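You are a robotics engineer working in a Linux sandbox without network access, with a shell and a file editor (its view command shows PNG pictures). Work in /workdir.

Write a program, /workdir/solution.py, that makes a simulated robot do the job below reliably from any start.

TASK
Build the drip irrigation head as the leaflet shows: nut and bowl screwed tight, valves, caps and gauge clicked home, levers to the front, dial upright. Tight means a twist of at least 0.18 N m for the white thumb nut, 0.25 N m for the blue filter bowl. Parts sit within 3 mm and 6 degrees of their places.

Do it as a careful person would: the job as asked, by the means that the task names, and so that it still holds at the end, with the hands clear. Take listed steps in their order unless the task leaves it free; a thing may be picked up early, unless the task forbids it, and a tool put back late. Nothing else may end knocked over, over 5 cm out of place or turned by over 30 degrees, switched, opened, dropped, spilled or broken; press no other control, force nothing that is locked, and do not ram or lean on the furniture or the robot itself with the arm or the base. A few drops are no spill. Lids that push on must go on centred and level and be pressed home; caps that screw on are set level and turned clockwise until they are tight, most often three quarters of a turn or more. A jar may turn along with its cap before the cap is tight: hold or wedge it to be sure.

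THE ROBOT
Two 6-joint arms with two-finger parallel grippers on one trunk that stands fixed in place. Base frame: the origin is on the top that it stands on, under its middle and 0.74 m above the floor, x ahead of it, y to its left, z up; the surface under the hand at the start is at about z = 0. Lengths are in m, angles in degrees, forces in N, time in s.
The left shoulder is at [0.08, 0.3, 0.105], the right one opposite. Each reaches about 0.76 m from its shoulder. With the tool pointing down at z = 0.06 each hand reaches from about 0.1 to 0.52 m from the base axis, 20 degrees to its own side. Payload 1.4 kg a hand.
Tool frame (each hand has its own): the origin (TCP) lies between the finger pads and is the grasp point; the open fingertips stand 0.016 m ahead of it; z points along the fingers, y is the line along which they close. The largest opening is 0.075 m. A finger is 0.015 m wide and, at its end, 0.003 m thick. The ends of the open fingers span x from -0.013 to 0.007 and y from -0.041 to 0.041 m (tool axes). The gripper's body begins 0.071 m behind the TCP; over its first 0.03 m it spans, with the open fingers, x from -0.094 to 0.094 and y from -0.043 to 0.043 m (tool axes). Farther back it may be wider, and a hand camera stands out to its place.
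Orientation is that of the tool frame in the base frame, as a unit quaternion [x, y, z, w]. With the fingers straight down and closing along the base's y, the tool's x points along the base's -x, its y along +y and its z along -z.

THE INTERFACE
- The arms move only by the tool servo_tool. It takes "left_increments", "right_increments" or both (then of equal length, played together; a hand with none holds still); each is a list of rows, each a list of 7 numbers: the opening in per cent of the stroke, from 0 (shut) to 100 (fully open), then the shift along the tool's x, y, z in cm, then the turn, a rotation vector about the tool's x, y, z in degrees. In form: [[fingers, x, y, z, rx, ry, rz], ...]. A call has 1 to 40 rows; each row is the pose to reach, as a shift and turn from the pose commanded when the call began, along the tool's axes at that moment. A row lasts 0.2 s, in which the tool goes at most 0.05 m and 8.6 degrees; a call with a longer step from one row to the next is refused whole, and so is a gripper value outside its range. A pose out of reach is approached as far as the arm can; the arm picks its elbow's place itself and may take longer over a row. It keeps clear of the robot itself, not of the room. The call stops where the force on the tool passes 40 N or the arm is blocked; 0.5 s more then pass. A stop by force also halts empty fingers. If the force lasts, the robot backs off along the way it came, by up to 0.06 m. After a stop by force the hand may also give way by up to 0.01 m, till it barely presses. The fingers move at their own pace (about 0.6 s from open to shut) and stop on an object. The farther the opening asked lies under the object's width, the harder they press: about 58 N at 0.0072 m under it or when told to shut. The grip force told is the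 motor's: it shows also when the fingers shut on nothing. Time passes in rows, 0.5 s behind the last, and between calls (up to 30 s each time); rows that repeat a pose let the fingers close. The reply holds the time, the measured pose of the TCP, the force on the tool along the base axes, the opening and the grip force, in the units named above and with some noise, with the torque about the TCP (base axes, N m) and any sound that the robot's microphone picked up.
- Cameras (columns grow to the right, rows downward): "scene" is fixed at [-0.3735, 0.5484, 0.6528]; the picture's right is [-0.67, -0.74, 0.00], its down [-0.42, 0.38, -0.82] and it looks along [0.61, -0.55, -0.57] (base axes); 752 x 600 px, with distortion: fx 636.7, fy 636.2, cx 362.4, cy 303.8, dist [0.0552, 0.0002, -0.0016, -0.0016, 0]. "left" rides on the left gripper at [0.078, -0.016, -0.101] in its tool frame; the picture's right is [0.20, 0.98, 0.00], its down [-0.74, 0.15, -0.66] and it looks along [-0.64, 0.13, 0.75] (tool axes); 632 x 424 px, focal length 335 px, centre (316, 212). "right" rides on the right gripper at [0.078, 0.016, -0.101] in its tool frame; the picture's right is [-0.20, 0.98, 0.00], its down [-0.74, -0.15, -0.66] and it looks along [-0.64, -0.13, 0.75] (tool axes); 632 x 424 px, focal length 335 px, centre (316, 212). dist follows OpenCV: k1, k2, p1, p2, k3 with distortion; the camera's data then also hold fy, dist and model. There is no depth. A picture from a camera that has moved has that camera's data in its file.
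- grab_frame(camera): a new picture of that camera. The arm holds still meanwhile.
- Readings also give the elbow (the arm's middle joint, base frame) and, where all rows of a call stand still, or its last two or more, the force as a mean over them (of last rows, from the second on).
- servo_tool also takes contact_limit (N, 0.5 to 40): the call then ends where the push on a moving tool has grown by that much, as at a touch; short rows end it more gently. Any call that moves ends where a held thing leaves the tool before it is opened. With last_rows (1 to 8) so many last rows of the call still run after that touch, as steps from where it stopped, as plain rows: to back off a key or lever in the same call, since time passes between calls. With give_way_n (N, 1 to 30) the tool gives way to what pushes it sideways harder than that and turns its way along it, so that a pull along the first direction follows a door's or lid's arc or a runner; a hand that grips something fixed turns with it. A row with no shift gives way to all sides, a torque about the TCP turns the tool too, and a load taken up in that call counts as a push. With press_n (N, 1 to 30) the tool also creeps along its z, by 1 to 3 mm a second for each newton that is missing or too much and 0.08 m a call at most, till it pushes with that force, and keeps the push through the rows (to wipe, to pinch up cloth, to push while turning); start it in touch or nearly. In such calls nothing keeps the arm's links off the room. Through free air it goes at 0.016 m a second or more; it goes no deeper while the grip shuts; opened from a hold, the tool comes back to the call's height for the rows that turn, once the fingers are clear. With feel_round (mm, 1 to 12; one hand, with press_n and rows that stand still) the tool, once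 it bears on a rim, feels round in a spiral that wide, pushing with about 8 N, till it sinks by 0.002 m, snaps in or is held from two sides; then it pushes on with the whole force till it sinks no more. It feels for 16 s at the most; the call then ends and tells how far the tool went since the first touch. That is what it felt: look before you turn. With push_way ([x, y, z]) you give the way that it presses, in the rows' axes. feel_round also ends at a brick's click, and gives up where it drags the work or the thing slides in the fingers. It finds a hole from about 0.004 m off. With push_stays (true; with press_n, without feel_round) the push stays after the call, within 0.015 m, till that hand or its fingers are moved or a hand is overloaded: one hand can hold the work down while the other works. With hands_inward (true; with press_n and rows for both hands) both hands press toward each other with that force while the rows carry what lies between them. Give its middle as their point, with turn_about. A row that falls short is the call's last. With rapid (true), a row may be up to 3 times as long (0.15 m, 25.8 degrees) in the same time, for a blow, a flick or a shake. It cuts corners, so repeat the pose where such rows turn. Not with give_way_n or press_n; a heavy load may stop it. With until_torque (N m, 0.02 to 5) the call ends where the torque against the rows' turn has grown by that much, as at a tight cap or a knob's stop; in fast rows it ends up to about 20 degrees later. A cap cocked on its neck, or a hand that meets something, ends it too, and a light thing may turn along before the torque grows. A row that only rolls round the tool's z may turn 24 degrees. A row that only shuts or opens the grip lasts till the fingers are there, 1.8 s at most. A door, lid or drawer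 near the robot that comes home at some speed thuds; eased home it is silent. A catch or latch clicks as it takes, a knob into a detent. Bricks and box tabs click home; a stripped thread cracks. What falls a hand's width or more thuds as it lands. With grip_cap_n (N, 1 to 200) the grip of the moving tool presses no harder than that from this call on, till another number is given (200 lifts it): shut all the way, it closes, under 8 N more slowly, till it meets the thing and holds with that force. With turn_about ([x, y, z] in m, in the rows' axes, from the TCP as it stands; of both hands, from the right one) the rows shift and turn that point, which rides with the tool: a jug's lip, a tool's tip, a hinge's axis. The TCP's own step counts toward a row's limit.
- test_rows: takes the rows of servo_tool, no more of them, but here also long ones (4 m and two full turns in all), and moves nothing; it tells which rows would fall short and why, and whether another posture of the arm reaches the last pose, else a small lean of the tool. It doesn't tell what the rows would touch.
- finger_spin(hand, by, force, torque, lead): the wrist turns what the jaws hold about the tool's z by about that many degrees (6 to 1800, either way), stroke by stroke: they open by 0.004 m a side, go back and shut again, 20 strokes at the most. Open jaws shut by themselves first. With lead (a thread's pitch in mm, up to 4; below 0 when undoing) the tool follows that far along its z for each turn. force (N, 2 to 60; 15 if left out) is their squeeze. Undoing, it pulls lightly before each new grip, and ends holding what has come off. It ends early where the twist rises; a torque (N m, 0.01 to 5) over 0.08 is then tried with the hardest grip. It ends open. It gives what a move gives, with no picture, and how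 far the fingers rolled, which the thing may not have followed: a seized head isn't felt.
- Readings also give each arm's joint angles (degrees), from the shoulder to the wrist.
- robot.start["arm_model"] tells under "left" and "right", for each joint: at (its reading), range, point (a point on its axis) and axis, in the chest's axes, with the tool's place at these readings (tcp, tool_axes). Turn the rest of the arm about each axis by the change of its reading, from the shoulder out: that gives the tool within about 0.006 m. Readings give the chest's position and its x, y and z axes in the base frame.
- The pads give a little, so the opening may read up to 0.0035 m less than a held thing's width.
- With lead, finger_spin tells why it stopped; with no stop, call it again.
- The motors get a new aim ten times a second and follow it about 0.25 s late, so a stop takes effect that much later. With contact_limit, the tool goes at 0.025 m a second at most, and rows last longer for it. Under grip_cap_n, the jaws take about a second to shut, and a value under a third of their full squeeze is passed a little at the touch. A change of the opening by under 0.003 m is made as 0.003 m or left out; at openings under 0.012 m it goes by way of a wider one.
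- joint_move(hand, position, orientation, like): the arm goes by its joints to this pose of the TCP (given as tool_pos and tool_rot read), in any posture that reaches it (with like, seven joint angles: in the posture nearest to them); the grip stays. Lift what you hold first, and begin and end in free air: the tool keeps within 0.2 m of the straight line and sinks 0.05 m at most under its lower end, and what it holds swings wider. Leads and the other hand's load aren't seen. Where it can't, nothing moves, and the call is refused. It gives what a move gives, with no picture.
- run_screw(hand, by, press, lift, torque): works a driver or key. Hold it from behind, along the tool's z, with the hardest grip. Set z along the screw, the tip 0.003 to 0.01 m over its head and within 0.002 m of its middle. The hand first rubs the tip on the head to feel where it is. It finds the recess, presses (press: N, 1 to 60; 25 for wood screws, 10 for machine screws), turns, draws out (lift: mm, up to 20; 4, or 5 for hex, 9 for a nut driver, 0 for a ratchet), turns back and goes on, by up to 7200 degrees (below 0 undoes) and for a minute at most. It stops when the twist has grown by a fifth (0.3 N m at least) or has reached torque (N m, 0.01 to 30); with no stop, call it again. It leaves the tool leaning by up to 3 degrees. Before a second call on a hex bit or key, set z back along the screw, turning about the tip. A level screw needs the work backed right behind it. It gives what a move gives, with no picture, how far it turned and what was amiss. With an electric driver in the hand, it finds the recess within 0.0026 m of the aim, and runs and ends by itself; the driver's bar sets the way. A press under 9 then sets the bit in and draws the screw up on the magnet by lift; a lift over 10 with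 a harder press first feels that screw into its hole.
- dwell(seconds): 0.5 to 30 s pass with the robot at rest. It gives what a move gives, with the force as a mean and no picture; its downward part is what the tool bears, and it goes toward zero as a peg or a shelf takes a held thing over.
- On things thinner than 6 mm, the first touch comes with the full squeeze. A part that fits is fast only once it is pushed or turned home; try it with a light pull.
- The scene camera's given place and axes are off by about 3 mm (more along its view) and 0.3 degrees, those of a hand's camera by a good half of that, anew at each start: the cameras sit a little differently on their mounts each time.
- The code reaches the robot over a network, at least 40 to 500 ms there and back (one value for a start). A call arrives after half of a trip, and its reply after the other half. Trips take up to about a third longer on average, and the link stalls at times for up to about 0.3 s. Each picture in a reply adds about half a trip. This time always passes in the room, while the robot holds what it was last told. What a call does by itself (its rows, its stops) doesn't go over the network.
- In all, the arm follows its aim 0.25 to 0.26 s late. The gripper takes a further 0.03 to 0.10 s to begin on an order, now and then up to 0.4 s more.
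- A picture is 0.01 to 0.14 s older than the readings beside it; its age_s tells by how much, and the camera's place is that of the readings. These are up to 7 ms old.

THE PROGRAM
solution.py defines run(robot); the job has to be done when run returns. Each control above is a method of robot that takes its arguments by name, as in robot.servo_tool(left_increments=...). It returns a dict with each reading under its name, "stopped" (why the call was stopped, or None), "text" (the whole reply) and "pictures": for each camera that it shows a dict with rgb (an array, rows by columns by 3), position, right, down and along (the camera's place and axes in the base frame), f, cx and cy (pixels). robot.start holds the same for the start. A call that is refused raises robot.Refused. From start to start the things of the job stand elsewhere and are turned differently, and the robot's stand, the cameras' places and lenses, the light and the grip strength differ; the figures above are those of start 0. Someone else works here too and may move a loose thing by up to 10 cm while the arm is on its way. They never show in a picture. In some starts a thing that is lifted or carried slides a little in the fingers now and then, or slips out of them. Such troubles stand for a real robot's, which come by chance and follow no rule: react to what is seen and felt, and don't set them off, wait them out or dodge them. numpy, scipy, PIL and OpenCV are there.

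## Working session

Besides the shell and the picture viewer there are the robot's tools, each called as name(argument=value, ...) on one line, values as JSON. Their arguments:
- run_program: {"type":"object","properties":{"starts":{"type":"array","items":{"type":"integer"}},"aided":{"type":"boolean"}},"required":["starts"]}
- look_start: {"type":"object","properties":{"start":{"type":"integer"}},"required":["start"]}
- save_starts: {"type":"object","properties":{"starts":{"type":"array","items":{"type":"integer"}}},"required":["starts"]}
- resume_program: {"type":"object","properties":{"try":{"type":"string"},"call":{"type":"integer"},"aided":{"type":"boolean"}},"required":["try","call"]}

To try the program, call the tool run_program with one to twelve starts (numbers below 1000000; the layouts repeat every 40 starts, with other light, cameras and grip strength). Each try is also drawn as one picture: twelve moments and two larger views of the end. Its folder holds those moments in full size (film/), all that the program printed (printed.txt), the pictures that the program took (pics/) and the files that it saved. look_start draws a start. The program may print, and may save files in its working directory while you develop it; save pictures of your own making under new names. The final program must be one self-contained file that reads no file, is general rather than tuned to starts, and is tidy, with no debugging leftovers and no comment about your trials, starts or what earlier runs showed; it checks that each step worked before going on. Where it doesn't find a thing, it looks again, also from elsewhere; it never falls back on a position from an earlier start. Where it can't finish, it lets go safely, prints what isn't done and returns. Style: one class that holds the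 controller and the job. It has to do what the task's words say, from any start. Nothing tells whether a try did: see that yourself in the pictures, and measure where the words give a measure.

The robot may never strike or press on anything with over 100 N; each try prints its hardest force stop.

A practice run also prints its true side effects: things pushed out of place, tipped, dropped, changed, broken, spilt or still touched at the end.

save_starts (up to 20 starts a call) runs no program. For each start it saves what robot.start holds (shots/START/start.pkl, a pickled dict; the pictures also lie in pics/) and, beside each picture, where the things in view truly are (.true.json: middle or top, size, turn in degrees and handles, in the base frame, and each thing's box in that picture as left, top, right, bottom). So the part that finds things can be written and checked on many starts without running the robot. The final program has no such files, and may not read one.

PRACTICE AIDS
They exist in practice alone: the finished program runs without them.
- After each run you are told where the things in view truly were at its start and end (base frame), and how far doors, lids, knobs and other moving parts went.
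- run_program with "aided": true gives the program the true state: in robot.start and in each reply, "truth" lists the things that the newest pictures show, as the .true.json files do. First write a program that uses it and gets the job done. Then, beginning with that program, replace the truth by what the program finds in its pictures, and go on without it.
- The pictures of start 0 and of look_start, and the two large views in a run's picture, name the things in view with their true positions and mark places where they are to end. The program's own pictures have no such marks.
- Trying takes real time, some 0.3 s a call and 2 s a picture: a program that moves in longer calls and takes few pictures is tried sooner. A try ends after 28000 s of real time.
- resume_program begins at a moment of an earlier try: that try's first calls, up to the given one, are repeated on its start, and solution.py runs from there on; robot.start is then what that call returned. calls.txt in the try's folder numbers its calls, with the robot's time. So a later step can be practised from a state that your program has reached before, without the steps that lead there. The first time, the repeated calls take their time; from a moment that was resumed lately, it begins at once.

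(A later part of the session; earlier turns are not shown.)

```bash
cd /workdir && cat src/40_job.py
```

```text
# ---------------------------------------------------------------- the controller and the job

class Trouble(Exception):
    """A step that did not work."""


class Assembler:
    """Drives both arms, keeps a picture of the bench and works through the leaflet."""

    def __init__(self, robot):
        self.robot = robot
        self.random = np.random.default_rng(1)
        self.arms = [self.make_arm("left", 1), self.make_arm("right", -1)]
        self.bench = None
        self.leaflet = joined()
        self.seats = []
        self.parts = []
        self.grasps = {kind.name: grasps_of(kind) for kind in KINDS}
        self.busy = self.arms[0]
        self.last_seen = None
        self.trying = None
        self.failed = []
        self.snaps = 0
        self.read(robot.start)
        for arm in self.arms:
            arm.aim = arm.q.copy()

    # ------------------------------------------------------------ readings and the arms' true places

    def make_arm(self, name, side):
        start = self.robot.start
        shoulder = np.array(start["arm_model"][name]["point"])
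        base = np.array(start["chest position"]) + np.r_[shoulder[0, :2], shoulder[1, 2]]
        tool = pose(start[name + "_tool_pos"], Rotation.from_quat(start[name + "_tool_rot"]).as_matrix())
        view = make_view(start["pictures"][name])
        view.screens = hand_screens(tool, STROKE)
        view.window = cv2.erode(np.uint8(~hidden_by(view, joined())), np.ones((41, 41)), borderValue=0)
        return SimpleNamespace(
            name=name, side=side, base=base, mount=inverse(tool) @ view.pose, first_view=view,
            errors=np.zeros(len(ERROR_SPREAD)), doubt=spread(ERROR_SPREAD), sightings=[], local=None,
            q=None, aim=None, lags=np.outer([-1, 1], FRICTION), way=np.zeros(6), play=np.zeros(6),
            gap=STROKE, opening=STROKE, load=None)

    def read(self, reply):
        """Takes in the readings; the tool's pose refines the coarser joint angles."""
        weights = np.r_[[1 / (0.1 * MM)] * 3, [1 / (0.06 * DEG)] * 3]
        for arm in self.arms:
            angles = np.delete(reply[arm.name + "_joint angles"], 2) - np.array([0, 0, 0, 0, 90, 0])
            q = angles * DEG * [-arm.side, 1, 1, 1, -arm.side, -arm.side]
            tool = pose(reply[arm.name + "_tool_pos"], Rotation.from_quat(reply[arm.name + "_tool_rot"]).as_matrix())
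            slopes = weights[:, None] * jacobian(arm.base, q)
            miss = weights * twist_between(forward(arm.base, q)[0], tool)
            q = q + np.linalg.solve(slopes.T @ slopes + np.eye(6) / (0.035 * DEG) ** 2, slopes.T @ miss)
            if arm.q is not None:
                arm.play = np.clip(arm.play + (q - arm.q) / BACKLASH, -1, 1)
            arm.q, arm.gap = q, reply[arm.name + "_finger_gap"]
            arm.force = np.array(reply[arm.name + "_ft_force"])  # dev
            arm.push, arm.twist = reply[arm.name + "_ft_force"][2], reply[arm.name + "_wrist_torque"][2]
        self.snaps += "snap" in str(reply.get("heard"))
        self.truth = reply.get("truth")  # dev
        return reply

    def versus(self, kind, p):  # dev
        return versus(self, kind, p)  # dev
  # dev
    @staticmethod
    def correction(arm, q):
        """The change of frame from the plain model to the truth, with what the last picture has added."""
        stand = motion(arm.base, arm.errors[24:30])
        if arm.local is None:
            return stand
        away = length((np.reshape(q, (-1, 6))[0] - arm.local.q) * [1.5, 1.5, 1.5, 1, 1, 1])
        return motion(arm.local.pivot, arm.local.twist * np.exp(-(away / 0.9) ** 2)) @ stand

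    def tool_of(self, arm, q=None):
        """Where the tool truly is, now or at those joint readings."""
        q = arm.q if q is None else q
        return self.correction(arm, q) @ forward(arm.base, true_angles(arm.errors, q, arm.play))[0]

    def angles_for(self, arm, tools):
        """The joint readings at which the tool truly is at those poses."""
        q = backward(arm.base, tools)
        for _ in range(2):
            plain = backward(arm.base, inverse(self.correction(arm, q)) @ tools)
            q = plain - (true_angles(arm.errors, q, arm.play) - q)
        return q

    # ------------------------------------------------------------ room to move

    def other(self, arm):
        return self.arms[arm is self.arms[0]]

    def frame(self):
        """The robot's mast and the feet of its arms."""
        stands = [motion(arm.base, arm.errors[24:30]) for arm in self.arms]
        feet = [apply(stand, arm.base * [1, 1, 0]) * [1, 1, 0] for stand, arm in zip(stands, self.arms)]
        middle = np.mean(feet, 0) - self.arms[0].base * X
        return joined(placed(MAST, pose(middle)), *[placed(ARM_FOOT, pose(foot)) for foot in feet])

    @staticmethod
    def arm_solids(arm, q):
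        """The arm's links and then its hand."""
        stand = motion(arm.base, arm.errors[24:30])
        tool, points, _ = forward(arm.base, true_angles(arm.errors, q, arm.play))
        links = [beam(points[k] - 0.04 * unit(points[k + 1] - points[k]),
                      points[k + 1] + 0.04 * unit(points[k + 1] - points[k]), radius)
                 for k, radius in ((1, 52), (2, 60), (3, 62))]
        return placed(joined(*links, placed(HAND, tool)), stand)

    def fixed_solids(self):
        fitted = [placed(part.kind.shape, part.pose) for part in self.parts if part.fitted]
        return joined(placed(FIXTURES, self.bench), *fitted)

    def loose_parts(self, kind=None):
        return [part for part in self.parts if not part.fitted and (kind is None or part.kind is kind)]

    def loose_solids(self, but=None):
        return joined(*[placed(part.kind.shape, part.pose) for part in self.loose_parts() if part is not but])

    def obstacles(self, arm, but=None, parked=False):
        """All that the arm has to keep clear of, with the other arm where it is or as it is when parked."""
        other = self.other(arm)
        things = joined() if self.bench is None else joined(self.fixed_solids(), self.loose_solids(but), self.leaflet)
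        return joined(things, self.frame(), self.arm_solids(other, parked_posture(other) if parked else other.q))

    def rooms(self, arm, q, solids, gap=None, load=None, floor=0.0):
        """Distance from each ball of the arm, in each of the postures, to the solids, the bench and itself."""
        q = np.reshape(q, (-1, 6))
        tools, points, _ = forward(arm.base, true_angles(arm.errors, q, arm.play))
        stand = motion(arm.base, arm.errors[24:30])
        hand = hand_balls(arm.gap if gap is None else gap, arm.side)
        hand = hand if load is None else np.vstack([hand, load])
        links, link_radii = link_balls(apply(stand, points))
        centres = np.concatenate([apply(stand @ tools, hand[:, :3]), links], 1)
        room = distance_to(solids, centres.reshape(-1, 3)).reshape(centres.shape[:2])
        room = np.minimum(room, centres[..., 2] - floor)
        near, points = centres[:, :len(hand)], apply(stand, points)
        upper, offset = (points[:, 2] - points[:, 1])[:, None], near - points[:, None, 1]
        along = np.clip((offset * upper).sum(-1, keepdims=True) / LINKS[1, 2] ** 2, 0, 1)
        own = length(offset - along * upper) - np.where(hand[:, 0] > 0.015, 0.046, 0.06)
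        foot = placed(FOOT_GUARD, stand @ pose(arm.base * [1, 1, 0]))
        own = np.minimum(own, distance_to(foot, near.reshape(-1, 3)).reshape(own.shape))
        room[:, :len(hand)] = np.minimum(room[:, :len(hand)], own)
        return room - np.r_[hand[:, 3], link_radii]

    def route(self, arm, goal):
        """Postures that lead to the goal through free air."""
        solids = self.obstacles(arm)
        load = None if arm.load is None else load_balls(arm.load.kind, arm.load.grasp)
        gap = max(arm.gap, arm.opening)
        ends = np.array([arm.q, goal])
        end_room = self.rooms(arm, ends, solids, gap, load, 0.03).min(1)
        end_points = forward(arm.base, ends)[0][:, :3, 3]

        def shortfall(path):
            corners = np.array([arm.q] + path)
            steps = np.concatenate([np.linspace(a, b, 2 + int(np.abs(b - a).max() / (2.5 * DEG)))
                                    for a, b in zip(corners, corners[1:])])
            away = length(forward(arm.base, steps)[0][:, None, :3, 3] - end_points)
            wanted = np.minimum((end_room - 0.002 + 0.2 * away).min(1), 0.025)
            return (wanted - self.rooms(arm, steps, solids, gap, load, 0.03).min(1)).max()

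        paths = [[goal]] + [[raised(arm.q, a * DEG), raised(goal, b * DEG), goal] for a, b in
                            ((8, 8), (18, 18), (8, 25), (25, 8), (30, 30), (45, 45))]
        for _ in range(40):
            vias = [raised(q, self.random.uniform(0, 45) * DEG) + self.random.normal(0, 15 * DEG, 6) for q in ends]
            paths.append([*np.clip(vias, LOWEST, HIGHEST), goal])
        least = np.inf, None
        for path in paths:
            missing = shortfall(path)
            if missing <= 0:
                return path
            least = min(least, (missing, path), key=lambda pair: pair[0])
        if least[0] > 0.01:
            raise Trouble("there is no free way for the %s arm" % arm.name)
        return least[1]

    # ------------------------------------------------------------ moving

    def order(self, control, **arguments):
        try:
            return self.read(getattr(self.robot, control)(**arguments))
        except self.robot.Refused as refusal:
            raise Trouble("the robot refused a move (%s)" % refusal) from refusal

    def drive(self, arm, aims, pace=1.0, hold=1, **options):
        """Plays joint aims as rows of the tool, and returns the last reply."""
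        steps, last = [], arm.aim
        for aim in np.clip(aims, LOWEST - 0.8 * DEG, HIGHEST + 0.8 * DEG):
            tools = forward(arm.base, np.linspace(last, aim, 9))[0]
            twists = twist_between(tools[:-1], tools[1:])
            rows = 8 * max(length(twists[:, :3]).max() / 0.044, length(twists[:, 3:]).max() / (8 * DEG))
            steps += list(np.linspace(last, aim, 2 + int(rows / pace))[1:])
            last = aim
        steps += [last] * hold
        for first in range(0, len(steps), 40):
            chunk = np.array(steps[first:first + 40])
            moves = inverse(forward(arm.base, arm.aim)[0]) @ forward(arm.base, chunk)[0]
            rows = np.c_[np.full(len(chunk), 100 * arm.opening / STROKE), moves[:, :3, 3] * 100,
                         turn_vector(moves[:, :3, :3]) / DEG]
            reply = self.order("servo_tool", **{arm.name + "_increments": rows.tolist()}, **options)
            arm.aim = chunk[-1]
            self.robot.note("aim", arm=arm.name, aim=arm.aim, q=arm.q, way=arm.way)  # dev
            if reply["stopped"] or reply.get("heard"): print("    !", reply["t"], reply["stopped"], reply.get("heard"), arm.force)  # dev
            if reply["stopped"]:
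                arm.aim, arm.way = arm.q.copy(), np.zeros(6)
            if arm.load is not None and arm.gap < 0.4 * arm.load.gap:
                name, arm.load, self.last_seen = arm.load.kind.name, None, self.tool_of(arm)[:3, 3] * [1, 1, 0]
                raise Trouble("the %s slipped out of the fingers" % name)
            if reply["stopped"]:
                break
            if "out of reach" in reply["text"]:
                self.resume_control(arm)
                raise Trouble("the %s arm fell short" % arm.name)
        return reply

    def follow(self, arm, path, pace=1.0, hold=1, touching=False, **options):
        """Goes through the postures, leading each joint by as much as its friction holds it back."""
        aims, start, last, lead, turned_at = [], arm.q, arm.q, arm.aim - arm.q, arm.q
        for q in path:
            moving = np.abs(q - last) > 0.03 * DEG
            way = np.where(moving, np.sign(q - last), arm.way)
            turned_at = np.where(way != arm.way, last, turned_at)
            new_lead = np.where(moving, np.where(way > 0, arm.lags[1], arm.lags[0]), lead)
            if np.abs(q - last).max() < 15 * DEG and np.abs(new_lead - lead).max() > 0.4 * DEG:
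                aims.append(last + new_lead)
            aims.append(q + new_lead)
            last, lead, arm.way = q, new_lead, way
        reply = self.drive(arm, aims, pace, hold, **options)
        moved = (arm.q - turned_at) * arm.way
        arm.play = np.where(moved > 2 * BACKLASH, arm.way, arm.play)
        if not touching and not reply["stopped"]:
            lag = np.clip((arm.aim - arm.q) * arm.way, 0.2 * FRICTION, 2.6 * FRICTION) * arm.way
            running = moved > np.where(turned_at == start, 0.25, 3) * DEG
            for row, sign in enumerate((-1, 1)):
                learnt = (arm.way == sign) & (running | (np.abs(lag) > np.abs(arm.lags[row])))
                arm.lags[row] = np.where(learnt, lag, arm.lags[row])
        return reply

    def travel(self, arm, goal, opening=None):
        """Goes to that posture through free air. Fingers that are to open wider are first drawn clear."""
        if opening is not None:
            gaps = np.arange(opening, arm.gap, -0.004)
            if any(self.rooms(arm, arm.q, self.obstacles(arm), gap).min() < 0.004 for gap in gaps):
                self.draw_back(arm)
            arm.opening = opening
        reply = self.follow(arm, self.route(arm, goal), hold=2)
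        if reply["stopped"] or np.abs(arm.q - goal).max() > 6 * DEG:
            raise Trouble("the %s arm was held up on its way" % arm.name)

    def line_to(self, arm, goal, point, start=None):
        """Postures that take the tool's point straight to where the goal has it."""
        start = (self.tool_of(arm) if start is None else start) @ pose(point)
        twist = twist_between(start, goal @ pose(point))
        count = 1 + int(max(length(twist[:3]) / 0.012, length(twist[3:]) / (4 * DEG)))
        return [self.leaning(arm, nudged(start, twist * (k + 1) / count) @ pose(-point), point) for k in range(count)]

    def glide(self, arm, goal, point=PADS, pace=0.35, touching=False):
        reply = self.follow(arm, self.line_to(arm, goal, point), pace, 2, touching)
        if reply["stopped"] and not touching:
            raise Trouble("the %s hand ran into something" % arm.name)

    def with_elbow_still(self, arm, q, point, place):
        """The posture near q that has the tool's point at that place.

        A joint at rest sticks and then jumps. With the elbow still, these jumps don't throw the tool aside.
        """
        q = q.copy()
        for _ in range(3):
            now = apply(self.tool_of(arm, q), point)
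            q[[0, 1, 3]] += np.linalg.solve(jacobian(arm.base, q, now)[:3, [0, 1, 3]], place - now)
        return q

    def approach(self, arm, goal, point, height, within):
        """Brings the tool's point that high over its place at the goal, all joints taking a short run-up."""
        place = apply(goal, point) + height * Z
        q = self.with_elbow_still(arm, self.angles_for(arm, goal), point, place)
< truncated lines 280-294 >
...point, place, within):
        """Moves the tool's point sideways over the place, by the two joints that run smoothly enough for that."""
        for _ in range(4):
            now = apply(self.tool_of(arm), point)
            self.robot.note("miss", miss=place - now)  # dev
            if length((place - now)[:2]) < within:
                return
            step = np.zeros(6)
            step[[0, 3]] = np.linalg.lstsq(jacobian(arm.base, arm.q, now)[:2, [0, 3]], (place - now)[:2], rcond=None)[0]
            step = np.clip(step, -1.2 * DEG, 1.2 * DEG)
            turned = (np.abs(step) > 0.06 * DEG) & (np.sign(step) != arm.way)
            arm.way = np.where(turned, np.sign(step), arm.way)
            lead = np.where(turned, 0.8 * np.where(step > 0, arm.lags[1], arm.lags[0]), arm.aim - arm.q)
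            self.drive(arm, [arm.q + step + lead], hold=2)
        self.robot.note("miss", miss=place - apply(self.tool_of(arm), point))  # dev

    def press(self, arm, rest, point, force):
        """Leads the joints beyond the aim rest by as much as pushes the tool's point down with that force."""
        lead = jacobian(arm.base, arm.q, apply(self.tool_of(arm), point))[:3].T @ (-force * Z) / STIFFNESS
        return self.drive(arm, [rest + lead], 0.25, hold=2)

    def relax(self, arm, hold=1):
        """Takes all push off the tool."""
        self.drive(arm, [arm.q], hold=hold)
        arm.way = np.zeros(6)

    def leaning(self, arm, tool, point):
        """Joint readings that bring the point where that pose has it, with the tool leaning if it has to."""
        pivot = apply(tool, point)
        axis = np.cross(unit((pivot - arm.base) * [1, 1, 0]), Z)
        q = self.angles_for(arm, np.array([motion(pivot, np.r_[0, 0, 0, lean * DEG * axis]) @ tool
                                           for lean in range(0, 40, 2)]))
        return q[np.argmax(np.minimum(room_in_joints(q), 1.5 * DEG))]

    def set_fingers(self, arm, opening, rows=2, **options):
        arm.opening = float(np.clip(opening, 0, STROKE))
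        return self.drive(arm, [arm.aim], hold=rows - 1, **options)

    def resume_control(self, arm):
        """Makes the arm's aim known again, after the robot has moved it in a way of its own."""
        goal = np.clip(arm.q, LOWEST, HIGHEST)
        tool = forward(arm.base, goal)[0]
        self.order("joint_move", hand=arm.name, position=tool[:3, 3].tolist(),
                   orientation=Rotation.from_matrix(tool[:3, :3]).as_quat().tolist())
        arm.aim, arm.way = goal, np.zeros(6)

    # ------------------------------------------------------------ looking

    def aim_view(self, arm, view, camera):
        view.pose = camera
        view.screens = hand_screens(camera @ inverse(nudged(arm.mount, arm.errors[30:])), arm.gap)

    def look(self, arm):
        """A picture by the hand's camera, whose place is found from the fixtures that it shows."""
        reply = self.robot.grab_frame(camera=arm.name)
        self.truth = reply.get("truth")  # dev
        view = make_view(reply["pictures"][arm.name])
        arm.q = backward(arm.base, view.pose @ inverse(arm.mount))
        guess = self.tool_of(arm) @ nudged(arm.mount, arm.errors[30:])
        pivot = guess[:3, 3] + 0.15 * guess[:3, 2]
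        slopes = camera_model(arm, arm.q, arm.play, pivot)[1]
        doubt = 2 * (slopes @ arm.doubt @ slopes.T + UNEXPLAINED)
        self.aim_view(arm, view, guess)
        shape = placed(self.fixed_solids(), pose(-pivot))
        view.robot = joined(self.frame(), self.arm_solids(arm, arm.q)[:1], self.arm_solids(self.other(arm), self.other(arm).q))
        others = joined(self.loose_solids(), view.robot, self.leaflet)
        if arm.load is not None:
            others = joined(others, placed(arm.load.kind.shape, self.tool_of(arm) @ arm.load.grasp))
        reach = 2.5 * view.f * (np.sqrt(np.trace(doubt[3:, 3:])) + np.sqrt(np.trace(doubt[:3, :3])) / 0.25) / 2
        reach = int(np.clip(reach, 6, 66))
        fits = []
        for roll in (0, -3.5, 3.5) if reach > 30 else (0,):
            start = pose(pivot, turn(roll * DEG * guess[:3, 2]))
            fit = fit_model(view, shape, start, doubt, others, reach, (10, 6, 4, 2.5, 2) if reach > 12 else (4, 2.5, 2))
            fits.append((fit, start))
        fit, start = max(fits, key=lambda pair: pair[0].score)
        view.anchored = fit.score > 0.42 and fit.count > 60 and fit.surprise < 6
        if view.anchored:
            pull = -(fit.information + np.linalg.inv(doubt)) @ fit.drift
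            arm.sightings.append((arm.q, arm.play, pivot, pose(pivot) @ inverse(start) @ guess, fit.information, pull))
            calibrate(arm)
            self.aim_view(arm, view, self.tool_of(arm) @ nudged(arm.mount, arm.errors[30:]))
        if not view.anchored or fit.surprise > 3.5: print("    look", arm.name, "score %.2f n %d reach %d surprise %.1f" % (fit.score, fit.count, reach, fit.surprise), "moved", (twist_between(pose(pivot), view.pose @ inverse(guess) @ pose(pivot)) / np.r_[[MM] * 3, [DEG] * 3]).round(1))  # dev
        self.robot.note("look", robot=view.robot, leaflet=self.leaflet, arm=arm.name, camera=view.pose, q=arm.q, play=arm.play, gap=arm.gap, bench=self.bench, tool=self.tool_of(arm), score=fit.score, anchored=view.anchored, sighting=arm.sightings[-1] if view.anchored else None, load=None if arm.load is None else (arm.load.kind.name, arm.load.grasp), parts=[(p.kind.name, p.pose, p.fitted) for p in self.parts])  # dev
        return view

    def viewpoints(self, arm, points):
        """Postures high over the bench, and which of the points the camera sees well from each."""
        q = self.random.uniform(np.array([-115, -35, 45, 35, -35, -110]) * DEG,
                                np.array([115, 45, 125, 86, 35, 110]) * DEG, (12000, 6))
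        tools = forward(arm.base, q)[0]
        cameras = tools @ arm.mount
        keep = (tools[:, 2, 3] > 0.2) & (cameras[:, 2, 3] < 0.42) & (cameras[:, 2, 2] < -0.45)
        keep &= (arm.side * tools[:, 1, 3] > -0.05) & (np.abs(tools[:, 1, 3] - self.bench[1, 3]) < 0.7)
        q, cameras = q[keep], cameras[keep]
        keep = self.rooms(arm, q, self.obstacles(arm, parked=True), STROKE).min(1) > 0.03
        q, cameras = q[keep], cameras[keep]
        local = apply(inverse(cameras), points)
        view = arm.first_view
        seen = sample(view.window, project(view, apply(view.pose, local))) > 0
        return q, seen & (length(local) < 0.48) & (cameras[:, None, 2, 3] > 0.58 * length(local))

    def visit(self, arm, q):
        """Looks from that posture, with open fingers and the other arm out of the way."""
        self.take_over(arm)
        self.travel(arm, q, STROKE)
        return self.look(arm)

    def take_over(self, arm):
        """Leaves the bench to this arm."""
        self.busy, other = arm, self.other(arm)
        if np.abs(other.q - parked_posture(other)).max() > 5 * DEG:
            self.travel(other, parked_posture(other))

    # ------------------------------------------------------------ getting its bearings

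    def scene_view(self, reply):
        view = make_view(reply["pictures"]["scene"])
        view.robot = joined(self.frame(), *[self.arm_solids(arm, arm.q) for arm in self.arms])
        return view

    def find_bench(self):
        """Finds the manifold, with the rack and the ring's stand, and the leaflet in the scene camera's pictures."""
        views = [self.scene_view(self.robot.start)]
        for arm in self.arms:
            self.follow(arm, [raised(arm.q, 15 * DEG)])
        seeds = [pose([0.26, y, 0]) for y in np.arange(-0.35, 0.36, 0.14)]
        doubt = spread([0.01, 0.01, 0.002], [0.3 * DEG, 0.3 * DEG, 2 * DEG])
        for swing in (55, 5, 95, 30):
            for arm in self.arms:
                self.travel(arm, parked_posture(arm, swing * DEG))
            views.append(self.scene_view(self.robot.grab_frame(camera="scene")))
            fits = [search_bench(view, FIXTURES, seeds, (0.12, 0.08), view.robot, doubt) for view in views[-2:]]
            fit = max(fits, key=lambda fit: fit.score * min(fit.count, 300))
            bench = pose(fit.pose[:3, 3] * [1, 1, 0], about(2, turn_vector(fit.pose[:3, :3])[2]))
            place, sure = find_leaflet(views, [hidden_by(view, view.robot) for view in views], fit.pose)
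            print("bench %.2f %d leaflet %.2f" % (fit.score, fit.count, sure), place[:2, 3], turn_vector(place[:3, :3])[2] / DEG)  # dev
            if fit.score > 0.5 and fit.count > 150:
                self.bench, self.leaflet = bench, placed(LEAFLET, bench @ inverse(fit.pose) @ place)
                if sure > 0.15:
                    break
        if self.bench is None:
            raise Trouble("the manifold was not found")
        self.robot.note("bench", bench=self.bench, leaflet=bench @ inverse(fit.pose) @ place, sure=sure)  # dev

    def find_errors(self, arm):
        """Looks at the fixtures from postures that lie far apart, which shows the arm's errors."""
        self.take_over(arm)
        marks = apply(self.bench, np.vstack([lattice([0], np.arange(-0.2, 0.31, 0.04), [0.03]), RACK_HOLES]))
        q, seen = self.viewpoints(arm, marks)
        apart = np.full(len(q), 1.3)
        for attempt in range(12):
            if len(arm.sightings) == 4:
                return
            if attempt in (4, 8) and len(arm.sightings) < 2:
                arm.errors, arm.doubt, arm.sightings, arm.local = 0 * arm.errors, spread(ERROR_SPREAD), [], None
            best = np.argmax(np.minimum(seen.sum(1), 9) / 9 + 0.5 * apart - 0.1 * length(q - arm.q))
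            apart = np.minimum(apart, length(q - q[best]))
            self.visit(arm, q[best])
        if len(arm.sightings) < 2:
            raise Trouble("the %s hand's camera does not make out the manifold" % arm.name)

    # ------------------------------------------------------------ finding the parts

    def search(self, found, near=None, looks=24):
        """Looks over the bench from ever new places, at first near the point given, until found() holds."""
        if found():
            return True
        spans = [np.arange(low, high, 0.025) for low, high in BENCH_TOP.T]
        points = apply(self.bench, lattice(*spans, [0.015]))
        points = points[distance_to(joined(self.leaflet, self.frame()), points) > 0.01]
        middle, span = (self.bench[:3, 3], 0.45) if near is None else (near, 0.12)
        worth = np.exp(-(length(points - middle) / span) ** 2) + 0.01
        options = [(arm, *self.viewpoints(arm, points)) for arm in self.arms]
        for _ in range(looks):
            merits = [seen @ worth / (3 + length(q - arm.q) + 2 * (arm is not self.busy)) for arm, q, seen in options]
            side = int(merits[1].max(initial=0) > merits[0].max(initial=0))
            (arm, q, seen), best = options[side], merits[side].argmax()
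            view = self.visit(arm, q[best])
            self.take_stock(view)
            worth[seen[best]] *= np.where(in_sight(view, points[seen[best]], joined(view.robot, self.fixed_solids())),
                                          0.03, 0.5)
            seen[best] = False
            if found():
                return True
        return False

    def stations(self, kind):
        """Poses off the bare bench at which a part of that kind may stand, and those that such parts were seen at."""
        stands = [RING_STAND] if kind is RING else RACK_HOLES if kind.racked else []
        seats = [seat.loose for seat in self.seats if not seat.done][:1]
        return ([self.bench @ pose(stand) for stand in stands] + [part.pose for part in self.loose_parts(kind)]
                + [place.pose for place in seats if place.kind is kind])

    def note_part(self, view, part, fit):
        """Takes over what the fit says of a part; a turn that the view doesn't show stays as it was."""
        same = part.kind is fit.kind and angle_between(part.pose[:3, 2], fit.pose[:3, 2]) < 15 * DEG
        turned = read_turn(view, fit.kind, fit.pose)
        part.turn_known = turned is not None or same and part.turn_known
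        part.pose = turned if turned is not None else turned_like(fit.pose, part.pose) if same else fit.pose
        part.kind, part.quality = fit.kind, fit.quality

    def take_stock(self, view, near=None):
        """Brings the list of loose parts up to date with the view, all over or only round the point near."""
        def wanted(point):
            return near is None or length((point - near)[:2]) < 0.11

        def overlap(one, other):
            return distance_to(placed(one.kind.shape, one.pose), apply(other.pose, other.kind.middle[None]))[0] < 0.004

        known, unknown = self.fixed_solids(), joined(view.robot, self.leaflet)
        weigh_colours(view, self.bench, known, unknown)
        others, expected = joined(known, unknown), []
        for part in self.loose_parts():
            shape = placed(part.kind.shape, part.pose)
            outline = silhouette(view, shape, joined(others, self.loose_solids(but=part)))
            if outline.share > 0.45 and outline.whole > 0.65 and wanted(part.pose[:3, 3]):
                expected.append((part, bare_share(view, outline)))
            elif outline.whole > 0:
                mark_explained(view, shape)
        kinds = [kind for kind in KINDS if any(seat.kind is kind and not seat.done for seat in self.seats)]
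        confirmed = []
        for fit in find_parts(view, kinds, self.stations, others, wanted):
            part = next((part for part in self.loose_parts() if overlap(part, fit) or overlap(fit, part)), None)
            if part is None:
                part = SimpleNamespace(kind=None, pose=fit.pose, fitted=False, quality=0.0, turn_known=False)
                self.parts.append(part)
            if fit.quality * (1 if part.kind is fit.kind else 0.75) > part.quality:
                self.note_part(view, part, fit)
            confirmed.append(part)
        for part, bare in expected:
            if any(part is other for other in confirmed):
                continue
            fit = judge(view, part.kind, part.pose, joined(others, self.loose_solids(but=part)))
            if fit.score > 0.55 and fit.cover > 0.1:
                if fit.quality > part.quality:
                    self.note_part(view, part, fit)
            elif length(part.pose[:3, 3] - view.pose[:3, 3]) < 0.55:
                part.quality *= 0.6
                if bare > 0.6 or part.quality < 0.3:
                    self.forget(part)

    def forget(self, part):
        self.parts = [other for other in self.parts if other is not part]
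        self.last_seen = part.pose[:3, 3] * [1, 1, 0]

    def all_found(self):
        """Whether a part has been seen well for each seat that is still empty."""
        return all(sum(part.quality > 0.9 for part in self.loose_parts(kind))
                   >= sum(seat.kind is kind and not seat.done for seat in self.seats) for kind in KINDS)
```

```bash
cd /workdir && cat src/50_plan.py
```

```text
    # ------------------------------------------------------------ choosing grasps and places

    def make_seats(self):
        """The parts' seats in the leaflet's order.

        Heights are those of a part's foot: where it is to end, where it rests before it is fastened, and where
        it passes the rims on its way down.
        """
        def add(kind, y, home, loose, rims, fastening=None, thread=None):
            def place(final):
                return make_place(kind, self.bench @ pose([0, y * MM, loose * MM]), np.array(rims) * MM, final,
                                  pushed=final and fastening == "push")

            self.seats.append(SimpleNamespace(kind=kind, pose=self.bench @ pose([0, y * MM, home * MM]), done=False,
                                              part=None, loose=place(False), final=place(True), fastening=fastening,
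                                              thread=thread))

        add(RING, FILTER_Y, 50, 68, [80])
        for number in range(4):
            add(PACK, FILTER_Y, 72 + 14 * number, 72 + 14 * number, [138, 125])
        add(NUT, FILTER_Y, 128, 135, [138], "screw", SimpleNamespace(pitch=1.2 * MM, grip=9 * MM, twist=0.18))
        add(BOWL, FILTER_Y, 56, 65, [143, 128, 72], "screw", SimpleNamespace(pitch=3 * MM, grip=57 * MM, twist=0.25))
        add(GAUGE, GAUGE_Y, 44, 46, [58], "push")
        add(CAP, FILTER_Y, 156, 158, [167], "push")
        for colour, y in SOCKET_Y.items():
            add(VALVES[colour], y, 44, 46, [58], "push")
        for y in SOCKET_Y.values():
            add(HEAD, y, 99, 101, [112], "push")

    def free_spots(self, part, reach=0.0):
        """Clear spots on the bench that suit the one arm, the other, or both."""
        points = apply(self.bench, lattice(*[np.arange(low + 0.12, high - 0.1, 0.025) for low, high in BENCH_TOP.T], [0]))
        solids = joined(self.fixed_solids(), self.loose_solids(but=part), self.leaflet, self.frame())
        room = np.minimum(distance_to(solids, points + 0.012 * Z, 0.1), distance_to(solids, points + 0.1 * Z, 0.12) - 0.015)
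        strain = np.array([(length((points - arm.base)[:, :2]) - 0.29) ** 2 for arm in self.arms])
        spots = []
        for weights in ((1, 0), (0, 1), (1, 1)) * 2:
            best = np.argmin(weights @ strain - 0.6 * room)
            if room[best] > 0.02 + max(part.kind.width / 2, reach):
                spots.append(points[best])
            room = np.where(length(points - points[best]) < 0.08, 0, room)
        return spots

    def spare_places(self, part, lying):
        """Places where the part can be put down, upright or lying, to be gripped anew."""
        kind = part.kind
        if kind is RING:
            return [] if lying else [make_place(kind, self.bench @ pose(RING_STAND + 0.002 * Z))]
        if lying:
            rest = next(rest for rest in kind.rests if abs(rest[2, 2]) < 0.1)
            return [make_place(kind, pose(spot, about(2, yaw)) @ rest) for spot in self.free_spots(part, 0.55 * kind.height)
                    for yaw in SPINS[::2]]
        if kind.racked:
            holes = apply(self.bench, RACK_HOLES)
            empty = distance_to(self.loose_solids(but=part), holes + 0.01 * Z) > 0.012
            return [make_place(kind, pose(hole), [0.022]) for hole in holes[empty]]
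        return [make_place(kind, pose(spot)) for spot in self.free_spots(part)]

    def grasp_costs(self, arm, part, place, grasps):
        """What speaks against holding the part at that place, and just above it, by each of the grasps."""
        kind, tools = part.kind, (place.pose @ grasps).reshape(-1, 4, 4)
        costs = np.full(len(tools), np.inf)
        lean = np.arccos(-tools[:, 2, 2].clip(-1, 1))
        chosen = np.nonzero((lean < (26 if place.pushed else 61) * DEG) & (np.abs(tools[:, 2, 1]) < 0.3))[0]
        stages = np.array([tools[chosen], shifted(tools[chosen], place.rise * Z)])
        near = room_in_joints(backward(arm.base, stages)).min(0) > -6 * DEG
        chosen, stages = chosen[near], stages[:, near]
        if len(chosen):
            solids = self.obstacles(arm, but=part, parked=True)
            if kind is RING:
                solids = solids[length((solids["centre"] - place.pose[:3, 3])[:, :2]) > 0.01]
            q = self.angles_for(arm, stages)
            spare = room_in_joints(q).min(0)
            rooms = self.rooms(arm, q, solids, min(kind.width + 0.012, STROKE), floor=-0.001)
            rooms = rooms.reshape(q.shape[:2] + (-1,)).min(0)
            rooms[:, FINGERTIP_BALLS:] -= 0.002
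            cost = 2 * np.maximum(1 - spare / (7 * DEG), 0) ** 2 + 0.3 * (np.maximum(1 - rooms / 0.012, 0) ** 2).sum(1)
            cost += (lean[chosen] / ((14 if place.pushed else 40) * DEG)) ** 2 + (tools[chosen, 2, 1] / 0.15) ** 2
            cost += 0.15 * (q[0, :, 5] / (90 * DEG)) ** 2 + (length(stages[0, :, :2, 3] - arm.base[:2]) / 0.45) ** 4
            for failed in self.failed:
                away = twist_between(failed, stages[0])
                cost += 3 * np.exp(-(length(away[:, :3]) / 0.025) ** 2 - (length(away[:, 3:]) / (20 * DEG)) ** 2)
            if kind is RING and place.final:
                outward = unit((place.pose[:3, 3] - arm.base) * [1, 1, 0])
                cost += 1 + (stages[0, :, :3, 3] - place.pose[:3, 3]) @ outward / 0.026
            costs[chosen] = np.where((spare > 1.0 * DEG) & (rooms.min(1) > 0), cost, np.inf)
        return costs.reshape(grasps.shape[:-2])

    def turn_away(self, arm, tools, settled):
        """What it costs to bring the hand round to those poses; more so once it has had its look."""
        turned = length(twist_between(self.tool_of(arm), tools.reshape(-1, 4, 4))[:, 3:]).reshape(tools.shape[:-2])
        if arm is not self.busy:
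            return 0 * turned + (3 if settled else 0.8)
        return np.minimum(turned / (30 * DEG), 3) if settled else 0.1 * turned

    def plan(self, part, seat, settled=False):
        """The arm and the grasp with which the part's cheapest way to its seat begins.

        Each of the places that it may pass through gets the cost from there on, for each turn of the part.
        """
        kind = part.kind
        grasps, own = self.grasps[kind.name]
        here = make_place(kind, part.pose)
        first = np.array([self.grasp_costs(arm, part, here, grasps) + own + self.turn_away(arm, part.pose @ grasps, settled)
                          for arm in self.arms])
        places = [seat.final]
        if kind is RING and length(part.pose[:3, 3] - apply(self.bench, RING_STAND)) > 0.007:
            places = []
        tables, total, to_go = [], first + np.inf, None
        for lying in (None, False, True) if np.isfinite(first.min()) else ():
            if lying is not None:
                places = places + self.spare_places(part, lying)
            tables += [[self.grasp_costs(arm, part, place, grasps) for arm in self.arms] for place in places[len(tables):]]
            if not places:
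                continue
            turned = np.stack([np.roll(tables, -spin, 2) for spin in range(len(SPINS))], 1)
            barred = np.array([place.barred for place in places])
            final = np.array([[place.final] for place in places])
            to_go = barred + np.where(final, 0, 9 if kind is RING else np.inf)
            for _ in range(4):
                onward = (turned + to_go[..., None, None, None]).min((0, 1))
                again = barred + 4 + (turned + own + onward).min((2, 3, 4))
                to_go = np.where(final, to_go, np.minimum(to_go, again))
            if kind is GAUGE and not part.turn_known:
                onward = (turned + np.where(final, np.inf, to_go)[..., None, None, None]).min((0, 1))
            total = first + onward
            if total.min() < first.min() + (9 if lying is None else 15):
                break
        side, spin, tilt = np.unravel_index(total.argmin(), total.shape)
        return SimpleNamespace(cost=total.min(), arm=self.arms[side], grasp=grasps[spin, tilt], places=places, to_go=to_go)

    def choose_place(self, arm, places, to_go, settled):
        """The best place for the load as it sits in the fingers, and the pose that it is to rest at."""
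        grasps = pose(axes=about(2, SPINS)) @ inverse(arm.load.grasp)
        costs = to_go + [self.grasp_costs(arm, arm.load, place, grasps) + self.turn_away(arm, place.pose @ grasps, settled)
                         for place in places]
        if arm.load.kind is GAUGE and not arm.load.turn_known:
            costs[[place.final for place in places]] = np.inf
        if not np.isfinite(costs.min()):
            raise Trouble("the %s cannot be put in its place as it is held" % arm.load.kind.name)
        number, spin = np.unravel_index(costs.argmin(), costs.shape)
        return places[number], places[number].pose @ pose(axes=about(2, SPINS[spin]))
```

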